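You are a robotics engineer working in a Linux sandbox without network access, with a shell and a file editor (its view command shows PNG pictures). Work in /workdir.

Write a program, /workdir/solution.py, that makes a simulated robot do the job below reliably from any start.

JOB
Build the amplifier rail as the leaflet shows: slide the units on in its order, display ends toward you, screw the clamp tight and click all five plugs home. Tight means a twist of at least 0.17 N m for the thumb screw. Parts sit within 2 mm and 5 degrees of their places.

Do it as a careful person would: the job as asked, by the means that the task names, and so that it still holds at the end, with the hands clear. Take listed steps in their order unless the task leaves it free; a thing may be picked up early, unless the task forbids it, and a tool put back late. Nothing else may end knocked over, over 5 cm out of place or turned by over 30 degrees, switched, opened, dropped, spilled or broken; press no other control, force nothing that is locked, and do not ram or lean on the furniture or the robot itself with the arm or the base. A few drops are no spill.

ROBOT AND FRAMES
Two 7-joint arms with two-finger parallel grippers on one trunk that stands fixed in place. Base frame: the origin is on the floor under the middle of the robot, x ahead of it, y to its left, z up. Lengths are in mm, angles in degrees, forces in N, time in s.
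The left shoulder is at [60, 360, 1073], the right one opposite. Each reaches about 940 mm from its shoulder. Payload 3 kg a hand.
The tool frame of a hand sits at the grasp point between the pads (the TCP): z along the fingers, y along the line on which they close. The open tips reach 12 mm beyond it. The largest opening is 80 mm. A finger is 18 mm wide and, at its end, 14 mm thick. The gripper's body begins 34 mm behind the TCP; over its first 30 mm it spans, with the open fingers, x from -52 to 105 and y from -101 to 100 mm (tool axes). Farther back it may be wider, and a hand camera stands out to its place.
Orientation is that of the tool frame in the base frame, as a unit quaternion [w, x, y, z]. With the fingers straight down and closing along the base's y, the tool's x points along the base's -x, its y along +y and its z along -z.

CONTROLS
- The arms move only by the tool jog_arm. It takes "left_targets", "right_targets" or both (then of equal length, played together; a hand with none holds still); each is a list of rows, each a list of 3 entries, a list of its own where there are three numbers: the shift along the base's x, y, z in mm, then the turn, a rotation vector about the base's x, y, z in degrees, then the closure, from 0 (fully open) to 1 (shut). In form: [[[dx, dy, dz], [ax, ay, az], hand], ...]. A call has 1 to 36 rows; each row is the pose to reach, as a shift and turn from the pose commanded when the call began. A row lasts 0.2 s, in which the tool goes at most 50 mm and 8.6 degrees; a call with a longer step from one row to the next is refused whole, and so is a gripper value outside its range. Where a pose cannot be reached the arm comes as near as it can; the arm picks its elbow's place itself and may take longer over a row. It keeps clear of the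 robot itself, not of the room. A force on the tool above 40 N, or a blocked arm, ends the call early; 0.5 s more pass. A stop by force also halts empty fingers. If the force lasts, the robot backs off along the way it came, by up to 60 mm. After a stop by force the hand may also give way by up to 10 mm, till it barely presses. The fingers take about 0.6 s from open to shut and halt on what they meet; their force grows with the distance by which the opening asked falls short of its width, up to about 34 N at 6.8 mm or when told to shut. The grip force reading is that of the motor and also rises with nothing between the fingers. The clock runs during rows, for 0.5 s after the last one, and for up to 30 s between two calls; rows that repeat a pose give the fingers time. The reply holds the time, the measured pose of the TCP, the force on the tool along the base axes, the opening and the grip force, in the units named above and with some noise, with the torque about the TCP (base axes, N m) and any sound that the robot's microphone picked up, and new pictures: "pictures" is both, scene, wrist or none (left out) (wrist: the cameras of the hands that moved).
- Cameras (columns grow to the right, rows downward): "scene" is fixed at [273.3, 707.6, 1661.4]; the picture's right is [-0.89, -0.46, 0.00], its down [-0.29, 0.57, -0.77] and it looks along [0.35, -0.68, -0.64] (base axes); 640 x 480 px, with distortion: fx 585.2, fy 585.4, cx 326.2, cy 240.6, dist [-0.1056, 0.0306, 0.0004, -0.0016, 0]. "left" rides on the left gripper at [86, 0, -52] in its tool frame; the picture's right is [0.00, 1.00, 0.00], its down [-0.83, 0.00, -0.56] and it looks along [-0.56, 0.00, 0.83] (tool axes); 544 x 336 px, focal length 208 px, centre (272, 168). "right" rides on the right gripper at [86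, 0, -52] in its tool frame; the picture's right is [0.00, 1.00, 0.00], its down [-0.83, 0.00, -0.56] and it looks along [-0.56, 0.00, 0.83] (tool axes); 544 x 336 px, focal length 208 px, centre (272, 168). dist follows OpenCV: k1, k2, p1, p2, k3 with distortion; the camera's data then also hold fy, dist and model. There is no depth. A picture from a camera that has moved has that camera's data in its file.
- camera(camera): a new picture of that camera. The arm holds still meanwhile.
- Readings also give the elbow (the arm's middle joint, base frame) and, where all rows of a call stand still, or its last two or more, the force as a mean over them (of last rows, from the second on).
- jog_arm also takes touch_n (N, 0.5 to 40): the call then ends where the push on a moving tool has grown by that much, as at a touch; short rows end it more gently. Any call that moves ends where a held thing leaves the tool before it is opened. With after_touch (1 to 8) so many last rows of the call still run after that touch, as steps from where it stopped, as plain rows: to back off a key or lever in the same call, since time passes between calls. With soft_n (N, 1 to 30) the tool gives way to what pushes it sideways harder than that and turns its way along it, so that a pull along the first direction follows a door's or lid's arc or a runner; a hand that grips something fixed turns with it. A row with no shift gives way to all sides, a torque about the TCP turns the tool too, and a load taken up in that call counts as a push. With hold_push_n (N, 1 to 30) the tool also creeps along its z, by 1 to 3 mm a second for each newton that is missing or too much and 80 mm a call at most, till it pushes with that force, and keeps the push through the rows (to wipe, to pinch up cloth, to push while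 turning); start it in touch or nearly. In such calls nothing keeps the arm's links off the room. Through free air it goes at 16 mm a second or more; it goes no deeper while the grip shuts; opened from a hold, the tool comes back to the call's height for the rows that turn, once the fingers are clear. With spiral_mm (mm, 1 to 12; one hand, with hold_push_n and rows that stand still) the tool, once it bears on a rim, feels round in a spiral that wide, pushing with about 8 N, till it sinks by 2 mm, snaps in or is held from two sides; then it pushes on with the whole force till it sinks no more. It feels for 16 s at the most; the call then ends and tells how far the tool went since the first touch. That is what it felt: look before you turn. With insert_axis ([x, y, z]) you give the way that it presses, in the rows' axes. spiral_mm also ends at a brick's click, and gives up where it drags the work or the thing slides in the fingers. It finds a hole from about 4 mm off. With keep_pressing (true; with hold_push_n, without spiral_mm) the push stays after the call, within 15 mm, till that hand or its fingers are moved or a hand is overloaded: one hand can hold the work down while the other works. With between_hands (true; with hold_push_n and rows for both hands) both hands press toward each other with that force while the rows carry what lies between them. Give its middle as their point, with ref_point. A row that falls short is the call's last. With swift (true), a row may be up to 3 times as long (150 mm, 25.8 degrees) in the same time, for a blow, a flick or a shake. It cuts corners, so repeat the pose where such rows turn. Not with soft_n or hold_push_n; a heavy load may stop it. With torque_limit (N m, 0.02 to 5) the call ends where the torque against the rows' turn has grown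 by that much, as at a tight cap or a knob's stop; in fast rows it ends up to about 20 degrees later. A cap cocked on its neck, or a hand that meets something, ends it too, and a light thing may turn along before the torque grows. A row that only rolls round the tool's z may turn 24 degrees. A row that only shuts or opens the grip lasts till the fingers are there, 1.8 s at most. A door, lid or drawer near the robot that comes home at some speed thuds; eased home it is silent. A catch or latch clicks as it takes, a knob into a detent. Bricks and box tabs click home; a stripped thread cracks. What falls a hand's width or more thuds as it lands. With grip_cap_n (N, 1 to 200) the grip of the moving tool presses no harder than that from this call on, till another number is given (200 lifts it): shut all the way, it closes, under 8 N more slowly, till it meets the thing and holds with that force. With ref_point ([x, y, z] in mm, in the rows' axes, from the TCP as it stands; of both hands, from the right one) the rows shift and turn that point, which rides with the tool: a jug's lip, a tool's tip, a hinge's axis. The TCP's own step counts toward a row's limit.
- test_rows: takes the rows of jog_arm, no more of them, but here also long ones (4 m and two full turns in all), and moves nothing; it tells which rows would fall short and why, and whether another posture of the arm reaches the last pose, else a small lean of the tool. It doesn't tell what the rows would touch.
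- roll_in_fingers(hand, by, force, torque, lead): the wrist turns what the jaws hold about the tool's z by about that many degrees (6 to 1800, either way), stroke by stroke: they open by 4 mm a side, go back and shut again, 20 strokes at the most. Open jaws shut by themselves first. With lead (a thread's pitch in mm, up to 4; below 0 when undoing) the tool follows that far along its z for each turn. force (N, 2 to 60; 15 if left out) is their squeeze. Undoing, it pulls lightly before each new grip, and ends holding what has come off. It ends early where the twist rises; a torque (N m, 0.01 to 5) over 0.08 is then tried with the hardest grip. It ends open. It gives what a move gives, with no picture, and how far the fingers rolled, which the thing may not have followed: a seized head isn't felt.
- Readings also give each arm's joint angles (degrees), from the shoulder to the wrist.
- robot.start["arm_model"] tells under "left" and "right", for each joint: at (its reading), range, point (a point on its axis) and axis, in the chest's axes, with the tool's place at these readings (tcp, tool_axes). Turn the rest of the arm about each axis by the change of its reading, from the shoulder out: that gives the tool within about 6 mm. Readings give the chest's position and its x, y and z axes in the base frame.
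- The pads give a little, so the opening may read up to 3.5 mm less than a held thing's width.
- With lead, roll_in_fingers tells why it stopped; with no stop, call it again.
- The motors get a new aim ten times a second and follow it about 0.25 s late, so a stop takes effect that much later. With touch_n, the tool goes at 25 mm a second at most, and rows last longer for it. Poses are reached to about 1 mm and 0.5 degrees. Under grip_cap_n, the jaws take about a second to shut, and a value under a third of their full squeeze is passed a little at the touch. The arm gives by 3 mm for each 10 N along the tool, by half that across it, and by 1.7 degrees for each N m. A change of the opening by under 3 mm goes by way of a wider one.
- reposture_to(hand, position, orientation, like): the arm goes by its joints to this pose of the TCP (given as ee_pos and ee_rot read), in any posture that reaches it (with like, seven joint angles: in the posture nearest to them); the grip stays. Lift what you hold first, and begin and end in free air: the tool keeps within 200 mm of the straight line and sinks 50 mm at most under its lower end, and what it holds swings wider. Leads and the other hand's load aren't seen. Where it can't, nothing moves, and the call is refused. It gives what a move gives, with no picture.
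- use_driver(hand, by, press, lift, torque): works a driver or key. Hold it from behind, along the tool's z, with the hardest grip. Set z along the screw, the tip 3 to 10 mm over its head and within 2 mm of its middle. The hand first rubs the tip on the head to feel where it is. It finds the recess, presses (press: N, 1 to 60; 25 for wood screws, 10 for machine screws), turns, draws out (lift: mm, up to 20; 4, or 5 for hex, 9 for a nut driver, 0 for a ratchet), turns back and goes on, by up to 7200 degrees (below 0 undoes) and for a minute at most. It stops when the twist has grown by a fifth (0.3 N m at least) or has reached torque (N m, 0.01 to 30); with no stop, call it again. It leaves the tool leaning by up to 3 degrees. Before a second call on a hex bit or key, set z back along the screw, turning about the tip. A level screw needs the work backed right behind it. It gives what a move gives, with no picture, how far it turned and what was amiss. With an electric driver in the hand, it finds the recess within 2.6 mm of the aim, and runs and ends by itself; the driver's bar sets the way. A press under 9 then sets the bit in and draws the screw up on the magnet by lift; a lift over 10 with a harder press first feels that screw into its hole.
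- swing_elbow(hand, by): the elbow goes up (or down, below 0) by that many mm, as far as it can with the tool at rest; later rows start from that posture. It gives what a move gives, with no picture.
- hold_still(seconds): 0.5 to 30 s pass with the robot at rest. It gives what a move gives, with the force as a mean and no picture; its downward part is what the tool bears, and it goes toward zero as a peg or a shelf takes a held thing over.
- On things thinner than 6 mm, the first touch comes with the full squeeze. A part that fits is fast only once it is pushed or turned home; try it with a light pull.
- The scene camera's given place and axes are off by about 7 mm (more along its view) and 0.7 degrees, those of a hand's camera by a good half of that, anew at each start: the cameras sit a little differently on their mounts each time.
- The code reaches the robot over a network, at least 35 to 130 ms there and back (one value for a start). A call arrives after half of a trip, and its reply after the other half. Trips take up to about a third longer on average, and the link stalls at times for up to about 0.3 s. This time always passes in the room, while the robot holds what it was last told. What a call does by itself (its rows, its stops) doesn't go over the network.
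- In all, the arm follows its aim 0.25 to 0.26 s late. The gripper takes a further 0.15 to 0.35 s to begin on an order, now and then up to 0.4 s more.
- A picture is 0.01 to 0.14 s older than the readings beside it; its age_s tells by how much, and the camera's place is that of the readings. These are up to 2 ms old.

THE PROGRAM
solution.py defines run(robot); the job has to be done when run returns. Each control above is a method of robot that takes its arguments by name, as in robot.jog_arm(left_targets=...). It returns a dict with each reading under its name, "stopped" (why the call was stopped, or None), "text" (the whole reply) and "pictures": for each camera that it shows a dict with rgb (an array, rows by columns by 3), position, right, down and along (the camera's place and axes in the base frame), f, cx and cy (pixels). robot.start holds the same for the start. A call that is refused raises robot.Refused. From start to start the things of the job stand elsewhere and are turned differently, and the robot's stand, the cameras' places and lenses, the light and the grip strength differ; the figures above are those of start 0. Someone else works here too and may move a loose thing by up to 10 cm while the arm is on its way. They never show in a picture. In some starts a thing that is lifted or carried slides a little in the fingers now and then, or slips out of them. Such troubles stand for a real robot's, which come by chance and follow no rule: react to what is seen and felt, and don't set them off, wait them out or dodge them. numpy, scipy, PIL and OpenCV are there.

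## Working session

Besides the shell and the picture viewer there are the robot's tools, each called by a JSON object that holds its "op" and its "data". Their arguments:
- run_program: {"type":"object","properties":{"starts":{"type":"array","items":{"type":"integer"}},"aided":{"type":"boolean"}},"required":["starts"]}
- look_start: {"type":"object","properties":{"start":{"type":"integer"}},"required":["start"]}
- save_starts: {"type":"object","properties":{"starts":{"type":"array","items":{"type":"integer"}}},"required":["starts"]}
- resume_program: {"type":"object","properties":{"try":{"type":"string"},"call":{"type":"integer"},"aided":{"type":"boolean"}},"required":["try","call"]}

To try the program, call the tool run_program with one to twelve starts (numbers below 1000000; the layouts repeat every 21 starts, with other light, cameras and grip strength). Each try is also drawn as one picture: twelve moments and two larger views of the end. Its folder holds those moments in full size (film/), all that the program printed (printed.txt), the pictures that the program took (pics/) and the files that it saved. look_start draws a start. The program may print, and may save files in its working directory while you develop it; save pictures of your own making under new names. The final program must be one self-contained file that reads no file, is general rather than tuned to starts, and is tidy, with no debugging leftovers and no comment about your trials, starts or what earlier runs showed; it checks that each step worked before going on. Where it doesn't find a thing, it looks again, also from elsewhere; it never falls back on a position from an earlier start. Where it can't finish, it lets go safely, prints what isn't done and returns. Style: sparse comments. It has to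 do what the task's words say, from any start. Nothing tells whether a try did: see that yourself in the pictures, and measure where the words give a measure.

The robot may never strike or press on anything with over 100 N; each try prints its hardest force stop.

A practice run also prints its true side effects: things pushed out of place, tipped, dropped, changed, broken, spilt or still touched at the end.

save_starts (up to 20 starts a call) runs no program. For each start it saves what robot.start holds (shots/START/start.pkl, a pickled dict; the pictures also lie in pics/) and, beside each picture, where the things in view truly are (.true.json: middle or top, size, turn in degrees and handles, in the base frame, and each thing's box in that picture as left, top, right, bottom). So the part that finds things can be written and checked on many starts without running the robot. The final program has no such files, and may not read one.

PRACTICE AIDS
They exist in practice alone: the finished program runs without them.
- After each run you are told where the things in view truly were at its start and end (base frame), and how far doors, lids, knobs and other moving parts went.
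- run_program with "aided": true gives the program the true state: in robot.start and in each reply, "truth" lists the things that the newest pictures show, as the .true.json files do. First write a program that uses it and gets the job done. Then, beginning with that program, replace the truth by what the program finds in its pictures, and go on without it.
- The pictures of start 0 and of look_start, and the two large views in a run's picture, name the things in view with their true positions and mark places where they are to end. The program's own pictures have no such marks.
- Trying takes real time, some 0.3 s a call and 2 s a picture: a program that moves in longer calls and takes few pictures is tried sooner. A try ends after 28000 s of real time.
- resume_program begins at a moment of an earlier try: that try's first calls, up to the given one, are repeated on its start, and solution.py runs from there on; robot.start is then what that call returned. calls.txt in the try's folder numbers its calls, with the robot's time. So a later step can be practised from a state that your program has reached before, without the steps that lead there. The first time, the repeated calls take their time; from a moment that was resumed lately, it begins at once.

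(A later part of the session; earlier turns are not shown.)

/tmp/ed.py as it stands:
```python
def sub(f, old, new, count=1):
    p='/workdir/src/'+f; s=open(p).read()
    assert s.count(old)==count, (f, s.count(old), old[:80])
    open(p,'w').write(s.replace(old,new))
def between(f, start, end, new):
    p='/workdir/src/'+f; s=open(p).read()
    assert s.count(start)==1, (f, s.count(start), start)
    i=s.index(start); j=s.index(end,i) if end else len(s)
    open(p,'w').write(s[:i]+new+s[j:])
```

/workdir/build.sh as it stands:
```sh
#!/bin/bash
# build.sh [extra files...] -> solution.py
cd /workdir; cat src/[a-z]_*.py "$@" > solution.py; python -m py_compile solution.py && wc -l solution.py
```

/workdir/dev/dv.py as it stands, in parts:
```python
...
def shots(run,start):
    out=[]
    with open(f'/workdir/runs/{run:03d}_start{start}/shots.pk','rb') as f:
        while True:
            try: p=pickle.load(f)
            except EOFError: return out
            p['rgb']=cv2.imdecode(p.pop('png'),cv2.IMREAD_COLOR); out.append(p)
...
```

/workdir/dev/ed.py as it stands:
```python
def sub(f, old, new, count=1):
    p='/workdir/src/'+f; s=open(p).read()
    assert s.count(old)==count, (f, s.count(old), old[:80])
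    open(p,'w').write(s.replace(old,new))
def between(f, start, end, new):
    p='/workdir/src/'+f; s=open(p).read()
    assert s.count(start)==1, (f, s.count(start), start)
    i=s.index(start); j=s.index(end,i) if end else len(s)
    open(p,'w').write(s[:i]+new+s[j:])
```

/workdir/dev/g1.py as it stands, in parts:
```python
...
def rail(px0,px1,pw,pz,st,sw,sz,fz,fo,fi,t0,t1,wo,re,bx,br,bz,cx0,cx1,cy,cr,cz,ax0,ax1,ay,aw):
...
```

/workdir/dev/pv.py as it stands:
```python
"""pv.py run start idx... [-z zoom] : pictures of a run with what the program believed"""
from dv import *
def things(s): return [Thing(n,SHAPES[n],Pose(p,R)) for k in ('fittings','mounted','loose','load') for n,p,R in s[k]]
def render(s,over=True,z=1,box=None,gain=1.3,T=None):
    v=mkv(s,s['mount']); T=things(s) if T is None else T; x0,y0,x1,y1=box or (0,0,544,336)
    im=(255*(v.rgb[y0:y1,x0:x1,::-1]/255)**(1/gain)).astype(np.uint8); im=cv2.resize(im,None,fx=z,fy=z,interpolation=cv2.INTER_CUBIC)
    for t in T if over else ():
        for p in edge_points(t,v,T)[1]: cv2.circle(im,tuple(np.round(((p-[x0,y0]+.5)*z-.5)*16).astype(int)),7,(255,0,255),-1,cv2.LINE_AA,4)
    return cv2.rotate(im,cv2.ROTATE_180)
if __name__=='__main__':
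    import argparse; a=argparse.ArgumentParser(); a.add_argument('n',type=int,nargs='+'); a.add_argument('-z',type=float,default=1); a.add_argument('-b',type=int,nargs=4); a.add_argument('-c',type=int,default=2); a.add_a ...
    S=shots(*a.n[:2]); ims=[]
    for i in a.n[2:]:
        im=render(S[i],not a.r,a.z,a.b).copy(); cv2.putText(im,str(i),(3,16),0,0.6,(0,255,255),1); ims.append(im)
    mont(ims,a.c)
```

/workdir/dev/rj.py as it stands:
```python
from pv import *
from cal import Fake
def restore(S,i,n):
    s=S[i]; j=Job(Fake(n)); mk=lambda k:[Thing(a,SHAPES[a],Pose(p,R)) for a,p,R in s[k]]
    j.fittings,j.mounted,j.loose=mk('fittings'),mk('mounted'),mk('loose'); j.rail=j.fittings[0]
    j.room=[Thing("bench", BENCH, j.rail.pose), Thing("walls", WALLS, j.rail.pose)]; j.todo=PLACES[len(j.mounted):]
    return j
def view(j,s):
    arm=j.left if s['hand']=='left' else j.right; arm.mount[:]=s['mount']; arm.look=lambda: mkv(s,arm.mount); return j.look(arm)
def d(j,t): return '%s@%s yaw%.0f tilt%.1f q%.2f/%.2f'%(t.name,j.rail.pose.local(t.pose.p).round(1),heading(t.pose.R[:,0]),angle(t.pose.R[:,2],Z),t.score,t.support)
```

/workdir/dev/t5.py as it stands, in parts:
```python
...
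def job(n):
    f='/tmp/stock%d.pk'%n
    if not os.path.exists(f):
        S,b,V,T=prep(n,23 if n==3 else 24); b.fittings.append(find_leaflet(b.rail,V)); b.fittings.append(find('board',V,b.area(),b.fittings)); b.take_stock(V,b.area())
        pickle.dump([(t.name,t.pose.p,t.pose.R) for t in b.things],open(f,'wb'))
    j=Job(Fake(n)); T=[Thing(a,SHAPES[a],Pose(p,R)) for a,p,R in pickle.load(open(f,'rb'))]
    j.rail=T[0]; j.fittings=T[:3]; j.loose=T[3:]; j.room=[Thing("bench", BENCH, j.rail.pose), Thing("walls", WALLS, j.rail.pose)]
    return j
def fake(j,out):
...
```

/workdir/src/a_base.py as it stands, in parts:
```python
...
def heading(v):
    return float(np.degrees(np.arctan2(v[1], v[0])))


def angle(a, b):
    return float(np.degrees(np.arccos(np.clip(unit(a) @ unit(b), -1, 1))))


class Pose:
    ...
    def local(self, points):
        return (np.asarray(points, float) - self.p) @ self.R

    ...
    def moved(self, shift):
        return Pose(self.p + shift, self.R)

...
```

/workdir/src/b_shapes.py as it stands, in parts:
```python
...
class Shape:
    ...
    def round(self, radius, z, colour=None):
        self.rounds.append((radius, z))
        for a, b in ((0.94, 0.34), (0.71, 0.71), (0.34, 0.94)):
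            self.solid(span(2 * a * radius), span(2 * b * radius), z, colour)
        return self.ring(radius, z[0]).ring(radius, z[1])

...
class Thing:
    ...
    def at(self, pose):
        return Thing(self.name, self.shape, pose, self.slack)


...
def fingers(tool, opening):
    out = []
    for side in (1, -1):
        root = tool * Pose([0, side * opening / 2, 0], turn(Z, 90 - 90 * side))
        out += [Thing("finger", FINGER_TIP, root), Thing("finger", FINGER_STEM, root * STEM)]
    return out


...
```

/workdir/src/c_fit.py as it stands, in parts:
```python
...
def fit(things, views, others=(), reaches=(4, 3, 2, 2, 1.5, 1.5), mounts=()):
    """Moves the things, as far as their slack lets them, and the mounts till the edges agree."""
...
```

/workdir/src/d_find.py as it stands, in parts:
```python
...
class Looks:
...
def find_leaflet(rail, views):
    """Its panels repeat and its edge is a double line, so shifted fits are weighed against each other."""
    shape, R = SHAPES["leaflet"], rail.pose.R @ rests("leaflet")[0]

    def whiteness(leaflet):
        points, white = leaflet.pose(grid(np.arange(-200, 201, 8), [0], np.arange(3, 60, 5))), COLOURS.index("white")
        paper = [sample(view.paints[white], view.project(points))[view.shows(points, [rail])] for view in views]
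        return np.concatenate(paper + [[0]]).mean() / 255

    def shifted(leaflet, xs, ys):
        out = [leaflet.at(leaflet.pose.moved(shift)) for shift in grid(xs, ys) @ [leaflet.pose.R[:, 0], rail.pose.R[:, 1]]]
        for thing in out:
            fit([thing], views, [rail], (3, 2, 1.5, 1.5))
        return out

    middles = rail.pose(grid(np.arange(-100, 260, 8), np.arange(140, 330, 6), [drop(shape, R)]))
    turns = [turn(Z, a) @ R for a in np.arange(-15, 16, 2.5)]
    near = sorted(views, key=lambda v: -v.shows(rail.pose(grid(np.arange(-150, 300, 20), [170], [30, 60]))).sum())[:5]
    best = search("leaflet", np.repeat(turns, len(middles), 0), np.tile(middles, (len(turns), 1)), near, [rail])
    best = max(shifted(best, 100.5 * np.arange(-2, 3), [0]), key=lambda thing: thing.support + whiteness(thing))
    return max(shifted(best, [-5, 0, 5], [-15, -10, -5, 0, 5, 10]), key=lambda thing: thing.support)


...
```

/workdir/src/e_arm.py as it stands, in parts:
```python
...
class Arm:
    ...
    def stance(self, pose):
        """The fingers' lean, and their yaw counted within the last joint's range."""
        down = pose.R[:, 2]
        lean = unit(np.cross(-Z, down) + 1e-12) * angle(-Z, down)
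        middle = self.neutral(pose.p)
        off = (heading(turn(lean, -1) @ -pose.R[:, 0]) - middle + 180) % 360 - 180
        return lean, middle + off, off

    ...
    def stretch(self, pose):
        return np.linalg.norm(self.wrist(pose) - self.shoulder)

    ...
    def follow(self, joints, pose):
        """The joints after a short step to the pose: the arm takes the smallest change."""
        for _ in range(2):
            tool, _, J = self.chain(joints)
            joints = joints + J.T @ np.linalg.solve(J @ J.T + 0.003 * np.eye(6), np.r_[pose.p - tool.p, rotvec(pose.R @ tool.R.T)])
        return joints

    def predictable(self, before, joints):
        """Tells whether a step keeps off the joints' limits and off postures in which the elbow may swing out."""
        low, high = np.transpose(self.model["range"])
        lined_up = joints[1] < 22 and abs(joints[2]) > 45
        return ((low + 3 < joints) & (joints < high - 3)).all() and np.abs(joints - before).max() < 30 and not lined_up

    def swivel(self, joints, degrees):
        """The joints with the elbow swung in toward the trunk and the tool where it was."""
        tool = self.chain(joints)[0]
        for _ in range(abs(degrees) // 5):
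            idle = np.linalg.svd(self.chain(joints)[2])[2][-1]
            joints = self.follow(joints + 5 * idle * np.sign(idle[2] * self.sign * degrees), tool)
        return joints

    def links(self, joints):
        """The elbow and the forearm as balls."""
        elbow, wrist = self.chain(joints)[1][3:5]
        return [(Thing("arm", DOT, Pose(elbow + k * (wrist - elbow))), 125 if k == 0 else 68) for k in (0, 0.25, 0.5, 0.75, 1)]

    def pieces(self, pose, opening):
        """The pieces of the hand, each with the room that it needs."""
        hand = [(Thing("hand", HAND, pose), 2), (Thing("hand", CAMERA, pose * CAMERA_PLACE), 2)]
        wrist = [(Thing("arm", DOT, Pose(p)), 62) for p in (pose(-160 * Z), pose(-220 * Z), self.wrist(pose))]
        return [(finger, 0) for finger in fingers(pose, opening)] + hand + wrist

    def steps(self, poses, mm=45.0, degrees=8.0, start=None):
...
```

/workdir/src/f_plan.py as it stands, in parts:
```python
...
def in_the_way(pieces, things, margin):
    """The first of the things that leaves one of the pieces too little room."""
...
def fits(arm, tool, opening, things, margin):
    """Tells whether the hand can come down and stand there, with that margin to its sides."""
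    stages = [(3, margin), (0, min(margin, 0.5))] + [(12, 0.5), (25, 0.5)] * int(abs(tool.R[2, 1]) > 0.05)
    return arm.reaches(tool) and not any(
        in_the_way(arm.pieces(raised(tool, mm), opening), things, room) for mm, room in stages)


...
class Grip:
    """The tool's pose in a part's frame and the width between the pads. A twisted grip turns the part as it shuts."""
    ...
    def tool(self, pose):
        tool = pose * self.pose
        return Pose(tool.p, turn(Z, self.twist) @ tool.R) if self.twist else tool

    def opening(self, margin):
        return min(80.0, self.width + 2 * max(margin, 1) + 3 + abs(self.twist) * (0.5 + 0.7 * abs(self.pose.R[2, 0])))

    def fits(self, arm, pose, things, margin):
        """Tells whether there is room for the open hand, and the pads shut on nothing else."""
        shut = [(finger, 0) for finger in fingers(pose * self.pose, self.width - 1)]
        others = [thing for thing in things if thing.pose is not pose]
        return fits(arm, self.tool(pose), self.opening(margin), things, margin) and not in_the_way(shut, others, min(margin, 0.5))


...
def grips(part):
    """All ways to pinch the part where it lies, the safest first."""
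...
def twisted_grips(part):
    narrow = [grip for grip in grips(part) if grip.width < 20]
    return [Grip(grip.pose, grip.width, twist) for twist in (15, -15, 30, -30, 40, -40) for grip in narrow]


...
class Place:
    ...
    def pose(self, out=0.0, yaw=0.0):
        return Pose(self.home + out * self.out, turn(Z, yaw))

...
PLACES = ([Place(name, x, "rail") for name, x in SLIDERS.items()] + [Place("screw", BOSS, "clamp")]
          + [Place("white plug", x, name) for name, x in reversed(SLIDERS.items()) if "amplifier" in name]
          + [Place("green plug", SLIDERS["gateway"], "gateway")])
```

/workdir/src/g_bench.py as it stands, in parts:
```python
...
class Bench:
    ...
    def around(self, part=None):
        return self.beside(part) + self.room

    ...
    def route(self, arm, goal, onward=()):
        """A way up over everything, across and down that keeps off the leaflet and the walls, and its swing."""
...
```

```bash
cd /workdir/dev; cat > t13.py <<'E'
from rj import *
for n,lm in ((29,[2.2,-3.63,2.04,0.31,-0.19,0.41]),(22,None)):
    S=shots(26,n); k=next(i for i,s in enumerate(S) if len(s['fittings'])==3); j=restore(S,k,n%21); L=j.fittings[1]; j.fittings=j.fittings[:1]; j.loose=[]
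    V=[]
    for s in S[k-16:k]:
        if s['hand']=='right' or lm: s['mount']=S[k]['mount'] if s['hand']=='right' else np.array(lm); V.append(view(j,s))
    b=find_leaflet(j.rail,V); print(d(j,b))
    for dy in (-15,-10,-5,0,5):
        out=[]
        for dx in (-20,-15,-10,-5,0,5,10):
            t=b.at(b.pose.moved(j.rail.pose.R@[dx,dy,0])); fit([t],V,[j.rail],(3,2,1.5,1.5)); out.append('%s %.2f'%(j.rail.pose.local(t.pose.p)[:2].round().astype(int),t.support))
        print(' '.join(out))
E
python t13.py
```

```text
leaflet@[ 88.4 127.3  -0. ] yaw-88 tilt30.0 q0.00/0.46
[ 68 113] 0.16 [ 74 113] 0.16 [ 80 114] 0.17 [ 84 114] 0.19 [ 88 114] 0.17 [ 93 114] 0.18 [ 98 114] 0.14
[ 68 119] 0.20 [ 74 119] 0.23 [ 79 119] 0.23 [ 84 120] 0.26 [ 88 119] 0.25 [ 93 119] 0.25 [ 98 119] 0.21
[ 69 125] 0.26 [ 75 125] 0.24 [ 78 125] 0.27 [ 86 125] 0.31 [ 88 126] 0.31 [ 93 122] 0.24 [ 98 123] 0.20
[ 68 126] 0.32 [ 73 127] 0.34 [ 78 127] 0.36 [ 86 127] 0.46 [ 88 127] 0.46 [ 95 128] 0.36 [ 97 128] 0.36
[ 69 134] 0.24 [ 75 133] 0.24 [ 78 134] 0.27 [ 86 133] 0.30 [ 88 132] 0.32 [ 93 133] 0.23 [ 98 133] 0.25
leaflet@[ 39.2 130.    0. ] yaw-91 tilt30.0 q0.00/0.47
[ 20 114] 0.16 [ 25 115] 0.16 [ 29 114] 0.17 [ 35 115] 0.17 [ 39 116] 0.18 [ 45 114] 0.18 [ 49 116] 0.19
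[ 19 121] 0.19 [ 25 121] 0.19 [ 30 121] 0.21 [ 34 121] 0.21 [ 38 121] 0.25 [ 44 122] 0.23 [ 47 121] 0.24
[ 19 125] 0.22 [ 24 125] 0.24 [ 30 125] 0.26 [ 34 125] 0.25 [ 39 125] 0.30 [ 44 125] 0.27 [ 49 125] 0.25
[ 19 130] 0.34 [ 24 130] 0.36 [ 30 130] 0.37 [ 38 130] 0.45 [ 39 130] 0.49 [ 43 130] 0.35 [ 47 130] 0.39
[ 19 137] 0.25 [ 25 137] 0.27 [ 29 137] 0.28 [ 35 137] 0.35 [ 38 136] 0.35 [ 43 137] 0.31 [ 48 136] 0.29
```

```bash
cd /workdir; cat > /tmp/p3.py <<'E'
import sys; sys.path.insert(0,'/workdir/dev')
from ed import *
sub('d_find.py','''    return max(shifted(best, [-5, 0, 5], [-15, -10, -5, 0, 5, 10]), key=lambda thing: thing.support)
''','''    for xs, ys in (([0], range(-15, 16, 5)), (range(-20, 21, 5), [0]), ([0], range(-10, 11, 5))):
        best = max(shifted(best, xs, ys), key=lambda thing: thing.support)
    return best
''')
E
python /tmp/p3.py; ./build.sh dev/hook.py; cd dev; sed -i "s/    return j$/    j.right.home=j.rail.pose * Pose([350, -90, 190], pointing(90)); return j/" t5.py; (python t5.py 1 3 4 5 > /tmp/d1.txt 2>&1 &) ; python t5.py 6 8 9 10 > /tmp/d2.txt 2>&1; sleep 45; cat /tmp/d1.txt /tmp/d2.txt | sed 's/SHIFT //g; s/m3 lean/L/g' | cut -c1-520
```

```text
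1839 solution.py
1 ways [2, 1, 2, 2, 2, 2, 8, 4, 12, 12, 12, 6, 12] 5s
   r whi[89, 37, 18]/0 L15->whi[-45, -150, 12]/0 | r whi[76, 81, 12]/0 L0->whi[285, -135, 12]/0 | l gre[-69, 93, 12]/0 L15->gre[-120, -135, 12]/0 | r scr[-200, -136, 9]/0 L45 | l whi[-238, -49, 12]/0 L0->whi[-15, -150, 12]/0
3 ways [4, 2, 2, 2, 2, 2, 8, 4, 12, 12, 12, 12, 12] 7s
   r whi[27, -37, 18]/0 L30->whi[-105, -150, 12]/0 | r tea[113, -86, 19]/0 L0->tea[105, -150, 19]/0 | r scr[-48, 65, 9]/0 m1.5 lean15->scr[-195, -150, 9]/0 | (5s) | r scr[-195, -150, 9]/0 L45 | l whi[-160, 81, 12]/0 L15->whi[-165, -150, 12]/0 | r gre[-250, -49, 12]/0 L10
4 ways [2, 2, 2, 2, 2, 2, 4, 4, 12, 8, 8, 8, 6] 5s
   r whi[95, -59, 12]/0 L0->whi[300, -150, 12]/0 | l whi[-55, 31, 12]/0 L15->whi[-225, -150, 12]/0 | (68s) | r red[300, 14, 19]/0 L0->red[60, -150, 19]/0 | r yel[492, -130, 19]/0 L15->yel[60, -150, 19]/0 | (5s) | r scr[-91, -151, 9]/0 L0->scr[60, -150, 9]/0 | r scr[60, -150, 9]/0 L45 | r gre[-150, -96, 12]/0 L0->gre[-120, -150, 12]/0 | r gre[-120, -150, 12]/0 L10
5 ways [4, 2, 2, 2, 2, 2, 8, 4, 12, 12, 12, 12, 12] 5s
   r gre[132, -2, 29]/8 L4->gre[15, -150, 12]/0 | r scr[198, 47, 9]/0 L0->scr[345, 45, 9]/0 | r red[400, 214, 19]/0 L45->red[375, -120, 19]/0 | r scr[345, 45, 9]/0 L45 | l whi[-143, 89, 12]/0 L15->whi[-120, -150, 12]/0 | l whi[-243, 41, 12]/0 L0->whi[-225, -150, 12]/0
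6 ways [2, 1, 2, 2, 2, 2, 8, 4, 12, 12, 12, 6, 12] 6s
   r scr[125, 34, 15]/0 m1.5 lean15->scr[-75, -150, 9]/0 | r whi[131, -82, 5]/90 L0->whi[120, -150, 5]/90 | (4s) | r scr[-75, -150, 9]/0 L45 | r whi[-81, 92, 12]/0 L30->whi[-30, -135, 12]/0 | r whi[120, -150, 5]/90 L45->whi[-139, -8, 38]/0 | r whi[-139, -8, 38]/0 L10 | l whi[-226, 20, 12]/0 L0->whi[-60, -150, 12]/0
8 ways [2, 2, 2, 2, 2, 2, 8, 4, 12, 8, 8, 8, 8] 5s
   r gat[120, 61, 18]/0 L15->gat[300, -60, 18]/0 | FAIL the end unit cannot be gripped where it lies | (20s) | r scr[13, -113, 9]/0 L45 | r whi[-160, -86, 5]/90 L45->whi[-128, 20, 38]/0 | l whi[-128, 20, 38]/0 L0->whi[-75, -120, 12]/0 | r gre[54, -109, 12]/0 L10
9 ways [4, 2, 2, 2, 2, 2, 8, 4, 12, 12, 12, 12, 12] 7s
   r end[172, -79, 18]/0 L0->end[165, -150, 18]/0 | r scr[119, 56, 11]/8 L0->scr[-75, -120, 9]/0 | r whi[47, 46, 18]/0 L0->whi[-195, -150, 12]/0 | r whi[198, 29, 12]/0 L0->whi[390, 15, 12]/0 | r whi[-45, 14, 5]/90 L15->whi[360, -135, 5]/90 | (5s) | r scr[-75, -120, 9]/0 L45 | r whi[360, -135, 5]/90 L45->whi[-126, 14, 38]/0
10 ways [4, 2, 2, 2, 2, 2, 8, 4, 12, 12, 12, 12, 12] 7s
   r whi[44, 0, 23]/18 L6->whi[165, -150, 12]/0 | r yel[97, 63, 19]/0 L0->yel[315, 45, 19]/0 | r whi[16, 77, 12]/0 L0->whi[-210, -150, 12]/0 | r scr[-106, -159, 9]/0 L0->scr[75, -150, 9]/0 | r scr[75, -150, 9]/0 L45 | r whi[-89, -78, 12]/0 L0->whi[-105, -150, 12]/0
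```

```bash
cd /workdir; cat > /tmp/p3.py <<'E'
import sys; sys.path.insert(0,'/workdir/dev')
from ed import *
sub('f_plan.py','''        shut = [(finger, 0) for finger in fingers(pose * self.pose, self.width - 1)]
        others = [thing for thing in things if thing.pose is not pose]
        return fits(arm, self.tool(pose), self.opening(margin), things, margin) and not in_the_way(shut, others, min(margin, 0.5))
''','''        tool, others = self.tool(pose), [thing for thing in things if thing.pose is not pose]
        return (fits(arm, tool, self.opening(margin), things, margin)
                and not in_the_way([(finger, 0) for finger in fingers(tool, self.width - 1)], others, min(margin, 0.5)))
''')
E
python /tmp/p3.py; ./build.sh dev/hook.py; cd dev; python t5.py 8 | sed 's/SHIFT //g; s/m3 lean/L/g' | cut -c1-520
```

```text
1839 solution.py
8 ways [2, 2, 2, 2, 2, 2, 8, 4, 12, 8, 8, 8, 8] 3s
   r gat[120, 61, 18]/0 L15->gat[300, -60, 18]/0 | FAIL the end unit cannot be gripped where it lies | (9s) | r scr[13, -113, 9]/0 L45 | r whi[-160, -86, 5]/90 L45->whi[-128, 20, 38]/0 | l whi[-128, 20, 38]/0 L0->whi[-75, -120, 12]/0 | r gre[54, -109, 12]/0 L10
```

```bash
cd /workdir/dev; cat > t14.py <<'E'
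from t5 import *
j=job(8); part=[p for p in j.loose if p.name=='end unit'][0]; arm=j.right; T=j.around(part); j.todo=PLACES[5:]
print(part.middle, arm.joints, arm.aim.p)
for m in (1.5,0.5):
  G=[g for g in twisted_grips(part) if fits(arm,g.tool(part.pose),g.opening(m),T+[part],m)]
  print(m,len(G),sum(g.fits(arm,part.pose,T+[part],m) for g in G))
  for g in G[:6]:
    t=g.tool(part.pose); print(g.twist,t.p.round(),t.R[:,2].round(2),arm.stretch(t).round(),g.fits(arm,part.pose,T+[part],m),bool(j.route(arm,t)))
t=G[0].tool(part.pose); way=[Pose([*arm.aim.p[:2],1000],arm.aim.R),Pose([*t.p[:2],860],t.R),t]
for sw in (0,35,70):
    q=arm.swivel(arm.joints,sw)
    for p in arm.steps(way[1:],40,10,way[0]):
        b,q=q,arm.follow(q,p); w=in_the_way(arm.links(q),j.fittings[1:2]+j.room,0)
        if not arm.predictable(b,q) or w: print(sw,p.p.round(),b.round(),q.round(),w and w.name); break
    else: print(sw,'ok',q.round())
E
python t14.py
```

```text
[ 941.77744656 -393.71063815  757.99949253] [ -2.8  -9.8  -0.1 127.3   0.   62.4  -2.9] [ 553.8 -385.3 1087. ]
1.5 1 1
-40 [ 933. -425.  782.] [ 0.59  0.39 -0.71] 712.0 True False
0.5 1 1
-40 [ 933. -425.  782.] [ 0.59  0.39 -0.71] 712.0 True False
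0 [ 760. -407.  924.] [ -8.  24.   4. 112.  22.  30. -38.] [-11.  30.   7. 106.  26.  28. -45.] walls
35 [ 933. -425.  860.] [ -5.  57.  -2.  68.  54.  32. -77.] [ -6.  68.  -0.  53.  54.  34. -79.] walls
70 [ 588. -389.  987.] [ 47. -15. -47. 127. -12.  63.   6.] [ 52.   2. -55. 131.   6.  44. -11.] None
```

```bash
cd /workdir/dev; cat > t14.py <<'E'
from t5 import *
j=job(8); part=[p for p in j.loose if p.name=='end unit'][0]; arm=j.right; T=j.around(part); j.todo=PLACES[5:]
print(part.middle,heading(part.pose.R[:,0]),j.rail.pose.local(j.fittings[1].pose.p))
G0=grips(part); print(len(G0))
res=[]
for tw in (0,15,-15,30,-30,-40,-50,-60,40,50,60):
  for g in G0:
    g=Grip(g.pose,g.width,tw); t=g.tool(part.pose)
    if arm.stretch(t)<735 and (g.width<20 or not tw):
        w=in_the_way(arm.pieces(t,g.opening(1.5)),T+[part]*bool(tw),0.5)
        res.append((round(arm.stretch(t)),tw,g.width,g.pose.p.round(1).tolist(),round(angle(t.R[:,2],-Z)),round(arm.stance(t)[2]),round(g.opening(1.5)),w and w.name))
for r in sorted(res,key=lambda r:r[0]):
    if r[-1] is None or r[0]<700: print(r)
E
python t14.py | head -60
```

```text
[ 941.77744656 -393.71063815  757.99949253] -16.65995316585727 [ 87.73437922 126.67550653  -0.00061681]
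1098
(695, 0, np.float64(72.0), [-13.0, -0.0, 33.0], 50, 120, 78, 'leaflet')
(696, 0, np.float64(72.0), [-13.0, -0.0, 33.0], 55, 120, 78, 'leaflet')
(697, 0, np.float64(72.0), [-13.0, -0.0, 28.0], 50, 120, 78, 'leaflet')
(697, 0, np.float64(72.0), [-13.0, -0.0, 33.0], 45, 120, 78, 'leaflet')
(697, 0, np.float64(72.0), [-13.0, 0.0, 28.0], 55, 120, 78, 'leaflet')
(698, 0, np.float64(72.0), [-9.7, -0.0, 33.0], 50, 120, 78, 'leaflet')
(698, 0, np.float64(72.0), [-9.7, -0.0, 33.0], 55, 120, 78, 'leaflet')
(698, 0, np.float64(72.0), [-13.0, -0.0, 24.0], 50, 120, 78, 'leaflet')
(698, 0, np.float64(72.0), [-13.0, -0.0, 28.0], 45, 120, 78, 'leaflet')
(698, 0, np.float64(72.0), [-9.7, -0.0, 38.7], 45, -60, 78, 'leaflet')
(698, -60, np.float64(12.0), [-0.0, -43.0, 33.0], 50, 153, 80, None)
(698, -60, np.float64(12.0), [-0.0, -43.0, 33.0], 55, 153, 80, None)
(699, 0, np.float64(72.0), [-13.0, -0.0, 24.0], 45, 120, 78, 'leaflet')
(699, 0, np.float64(72.0), [-13.0, -0.0, 21.0], 50, 120, 78, 'leaflet')
(699, 0, np.float64(72.0), [-13.0, 0.0, 24.0], 55, 120, 78, 'leaflet')
(699, 0, np.float64(72.0), [-13.0, 0.0, 36.6], 40, -60, 78, 'leaflet')
(700, -50, np.float64(12.0), [-0.0, -43.0, 33.0], 55, 163, 72, None)
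(700, -60, np.float64(12.0), [-0.0, -32.3, 33.0], 50, 153, 80, None)
(700, -60, np.float64(12.0), [-0.0, -32.3, 33.0], 55, 153, 80, None)
(700, -60, np.float64(12.0), [-0.0, -43.0, 28.0], 50, 153, 80, None)
(700, -60, np.float64(12.0), [-0.0, -43.0, 33.0], 45, 153, 78, None)
(700, -60, np.float64(12.0), [-0.0, -43.0, 28.0], 55, 153, 80, None)
(701, -50, np.float64(12.0), [-0.0, -43.0, 28.0], 55, 163, 72, None)
(701, -60, np.float64(12.0), [-0.0, -43.0, 24.0], 50, 153, 80, None)
(701, -60, np.float64(12.0), [0.0, -43.0, 24.0], 55, 153, 80, None)
(702, -50, np.float64(12.0), [-0.0, -32.3, 33.0], 55, 163, 72, None)
(702, -50, np.float64(12.0), [-0.0, -43.0, 33.0], 50, 163, 70, None)
(702, -60, np.float64(12.0), [-0.0, -32.3, 33.0], 45, 153, 78, None)
(702, -60, np.float64(12.0), [-0.0, -21.5, 33.0], 55, 152, 80, None)
(702, -60, np.float64(12.0), [-0.0, -32.3, 28.0], 50, 153, 80, None)
(702, -60, np.float64(12.0), [-0.0, -32.3, 28.0], 55, 153, 80, None)
(702, -60, np.float64(12.0), [-0.0, -43.0, 28.0], 45, 153, 78, None)
(702, -60, np.float64(12.0), [-0.0, -43.0, 21.0], 50, 153, 80, None)
(702, -60, np.float64(12.0), [-0.0, -43.0, 21.0], 55, 153, 80, None)
(703, -50, np.float64(12.0), [-0.0, -32.3, 33.0], 50, 163, 70, None)
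(703, -50, np.float64(12.0), [-0.0, -32.3, 28.0], 55, 163, 72, None)
(703, -50, np.float64(12.0), [-0.0, -43.0, 28.0], 50, 163, 70, None)
(703, -50, np.float64(12.0), [0.0, -43.0, 24.0], 55, 163, 72, None)
(703, -60, np.float64(12.0), [-0.0, -21.5, 33.0], 50, 152, 80, None)
(703, -60, np.float64(12.0), [-0.0, -32.3, 24.0], 50, 153, 80, None)
(703, -60, np.float64(12.0), [-0.0, -32.3, 24.0], 55, 153, 80, None)
(703, -60, np.float64(12.0), [-0.0, -43.0, 24.0], 45, 153, 78, None)
(704, -50, np.float64(12.0), [-0.0, -21.5, 33.0], 55, 162, 72, None)
(704, -50, np.float64(12.0), [-0.0, -32.3, 41.7], 45, -17, 68, None)
(704, -50, np.float64(12.0), [-0.0, -43.0, 24.0], 50, 163, 70, None)
(704, -50, np.float64(12.0), [-0.0, -43.0, 33.0], 45, 163, 68, None)
(704, -50, np.float64(12.0), [-0.0, -43.0, 21.0], 55, 163, 72, None)
(704, -60, np.float64(12.0), [-0.0, -21.5, 33.0], 45, 152, 78, None)
(704, -60, np.float64(12.0), [-0.0, -21.5, 28.0], 50, 152, 80, None)
(704, -60, np.float64(12.0), [-0.0, -21.5, 28.0], 55, 152, 80, None)
(704, -60, np.float64(12.0), [-0.0, -32.3, 28.0], 45, 153, 78, None)
(704, -60, np.float64(12.0), [-0.0, -32.3, 21.0], 50, 153, 80, None)
(704, -60, np.float64(12.0), [-0.0, -32.3, 21.0], 55, 153, 80, None)
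(704, -60, np.float64(12.0), [-0.0, -43.0, 21.0], 45, 153, 78, None)
(705, -50, np.float64(12.0), [-0.0, -21.5, 33.0], 50, 162, 70, None)
(705, -50, np.float64(12.0), [-0.0, -21.5, 28.0], 55, 162, 72, None)
(705, -50, np.float64(12.0), [-0.0, -32.3, 28.0], 50, 163, 70, None)
(705, -50, np.float64(12.0), [-0.0, -32.3, 21.0], 55, 163, 72, None)Traceback (most recent call last):
  File "/workdir/dev/t14.py", line 13, in <module>
    if r[-1] is None or r[0]<700: print(r)
                                  ~~~~~^^^
BrokenPipeError: [Errno 32] Broken pipe
```

```bash
cd /workdir; ls; wc -l src/*.py dev/hook.py; cat build.sh
```

```text
__pycache__
build.sh
dev
pics
runs
shots
solution.py
src
start0
truthlib.py
v
   60 src/a_base.py
  224 src/b_shapes.py
  151 src/c_fit.py
  301 src/d_find.py
  180 src/e_arm.py
  144 src/f_plan.py
  208 src/g_bench.py
  239 src/h_handle.py
  251 src/i_job.py
   81 dev/hook.py
 1839 total
#!/bin/bash
# build.sh [extra files...] -> solution.py
cd /workdir; cat src/[a-z]_*.py "$@" > solution.py; python -m py_compile solution.py && wc -l solution.py
```

```bash
cd /workdir; cat src/f_plan.py
```

```text
# ---------------------------------------------------------------- room and grips

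EXTRA_ROOM = {"leaflet": 8, "walls": 12}
MARGINS = (3, 1.5, 0.5)
PAD = grid(np.linspace(-8, 8, 9), [0], np.linspace(-5.5, 11, 9))
HULL = np.vstack([FINGER_TIP.corners * [1, 0, 1], HAND.corners, CAMERA_PLACE(CAMERA.corners)])


def in_the_way(pieces, things, margin):
    """The first of the things that leaves one of the pieces too little room."""
    middles = np.array([piece.middle for piece, _ in pieces])
    radii, rooms = np.array([(piece.shape.radius, room + margin) for piece, room in pieces]).T
    for thing in things:
        needs = rooms + EXTRA_ROOM.get(thing.name, 0)
        for i in np.flatnonzero(thing.shape.depth(thing.pose.local(middles)) - radii < needs):
            if gap(pieces[i][0], thing, needs[i] + 1) < needs[i]:
                return thing
    return None


def fits(arm, tool, opening, things, margin):
    """Tells whether the hand can come down and stand there, with that margin to its sides."""
    stages = [(3, margin), (0, min(margin, 0.5))] + [(12, 0.5), (25, 0.5)] * int(abs(tool.R[2, 1]) > 0.05)
    return arm.reaches(tool) and not any(
        in_the_way(arm.pieces(raised(tool, mm), opening), things, room) for mm, room in stages)


def headroom(R, pedestal=0.0):
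    """How high over a level surface the tool has to stay when it is turned like this."""
    return (np.where(np.arange(len(HULL)) < 8, 1.3, 4.0 - pedestal) - HULL @ R[2]).max()


class Grip:
    """The tool's pose in a part's frame and the width between the pads. A twisted grip turns the part as it shuts."""

    def __init__(self, pose, width, twist=0.0):
        self.pose, self.width, self.twist = pose, width, twist

    def tool(self, pose):
        tool = pose * self.pose
        return Pose(tool.p, turn(Z, self.twist) @ tool.R) if self.twist else tool

    def opening(self, margin):
        return min(80.0, self.width + 2 * max(margin, 1) + 3 + abs(self.twist) * (0.5 + 0.7 * abs(self.pose.R[2, 0])))

    def fits(self, arm, pose, things, margin):
        """Tells whether there is room for the open hand, and the pads shut on nothing else."""
        tool, others = self.tool(pose), [thing for thing in things if thing.pose is not pose]
        return (fits(arm, tool, self.opening(margin), things, margin)
                and not in_the_way([(finger, 0) for finger in fingers(tool, self.width - 1)], others, min(margin, 0.5)))


def blocks(part):
    """The blocks of a part that pads can pinch, with the axes to close along."""
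    if part.name == "screw":
        return [(np.array([-3, -12, 44]), np.array([3, 12, 58]), [1]), (np.array([-3, -6, 22]), np.array([3, 6, 42]), [1])]
    return [(part.shape.lo[0], part.shape.hi[0], [0, 1, 2])]


def grips(part):
    """All ways to pinch the part where it lies, the safest first."""
    out, base = [], part.pose(part.shape.points)[:, 2].min()
    for lo, hi, axes in blocks(part):
        middle, half = part.pose((lo + hi) / 2), (hi - lo) / 2
        for axis in axes:
            closing = part.pose.R[:, axis]
            if abs(closing[2]) > 0.65:
                continue
            along = unit(np.cross(closing, Z))
            up = np.cross(along, closing)
            shifts = np.linspace(-1, 1, 9) * (np.abs(along @ part.pose.R) @ half + 7)
            for lean, side in itertools.product((0, -15, 15, -30, 30, -40, 40, -45, 45, -50, 50, -55, 55), (1, -1)):
                down = turn(closing, lean) @ -up
                R = np.array([np.cross(side * closing, down), side * closing, down]).T
                lowest = max(3.0, (base + headroom(R) - middle[2]) / up[2])
                spots = middle + grid(shifts, lowest + np.array([0, 3, 7, 12])) @ [along, up]
                pads = part.pose.local(spots[:, None] + PAD @ R.T)
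                touch = ((pads > lo) & (pads < hi)).all(2)
                for spot, pad, on in zip(spots, pads, touch):
                    if on.sum() >= 10 and not (part.name == "screw" and hi[1] < 12 and abs(lean) > 15):
                        lever = np.linalg.norm(pad[on].mean(0) - (lo + hi) / 2)
                        cost = 25 / on.sum() + lever / 20 + (lean / 45) ** 2
                        out.append((cost, Grip(part.pose.inv() * Pose(spot, R), 2 * half[axis])))
    return [grip for _, grip in sorted(out, key=lambda pair: pair[0]) if clears(grip, part)]


def twisted_grips(part):
    narrow = [grip for grip in grips(part) if grip.width < 20]
    return [Grip(grip.pose, grip.width, twist) for twist in (15, -15, 30, -30, 40, -40) for grip in narrow]


def clears(grip, part):
    """Tells whether the part stays out of the hand's body and, where it is wider than the grip, of the fingers."""
    points = grip.pose.local(part.shape.points)
    between = (np.abs(points[:, 0]) < 11) & (points[:, 2] < 13)
    return points[:, 2].min() > -30 and np.abs(points[between, 1]).max() < grip.width / 2 + 0.5


def mounting_grips(name):
    """The grips with which a part can be put in its place."""
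    if name == "screw":
        ways = [([-3.4, 0, 51.7], lean) for lean in (-34, -28)]
    elif "plug" in name:
        ways = [([x, 0, 23.3 + abs(lean) / 7], lean) for lean in (0, -10, 10) for x in (-5, 5)]
    elif name == "clamp":
        ways = [([x, 0, 17], lean) for lean in (0, -10, 10) for x in (-5, 5)]
    else:
        ways = [([0 if name == "gateway" else 5, 0, 27], lean) for lean in (0, 10)]
    width = SHAPES[name].size[1]
    return [Grip(Pose(spot, turn(Y, lean) @ pointing(yaw)), width) for spot, lean in ways for yaw in (180, 0)]


def askew(name, R):
    """How far a part is turned out of the rest from which it gets mounted."""
    return angle(R[2], rests(name)[0][2])


class Place:
    """Where a part belongs in the rail's frame, and the straight way by which it gets there."""

    def __init__(self, name, x, base):
        self.name, self.base = name, base
        if name in SLIDERS:
            self.home, self.out, self.length = np.array([x, 0, SEAT]), X, SET_ON - x
        elif name == "screw":
            self.home, self.out, self.length = np.array([x, 0, 12.6]), Z, 22.4
        else:
            self.home, self.out, self.length = np.array([x, SOCKET, SEAT + 36 - TONGUE]), Z, TONGUE
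        self.yaws = range(0, 360, 30) if name == "screw" else (0, 180) if "plug" in name or name == "clamp" else (0,)
        self.released = 6.4 if name == "screw" else 0

    def pose(self, out=0.0, yaw=0.0):
        return Pose(self.home + out * self.out, turn(Z, yaw))

    def __str__(self):
        return f"{self.name} in the {self.base}" if self.base != "rail" else f"{self.name} on the rail"


SEAT, SET_ON, BOARD_TOP = FLANGE - SLOT, 146.0, 26.0
PLACES = ([Place(name, x, "rail") for name, x in SLIDERS.items()] + [Place("screw", BOSS, "clamp")]
          + [Place("white plug", x, name) for name, x in reversed(SLIDERS.items()) if "amplifier" in name]
          + [Place("green plug", SLIDERS["gateway"], "gateway")])
```

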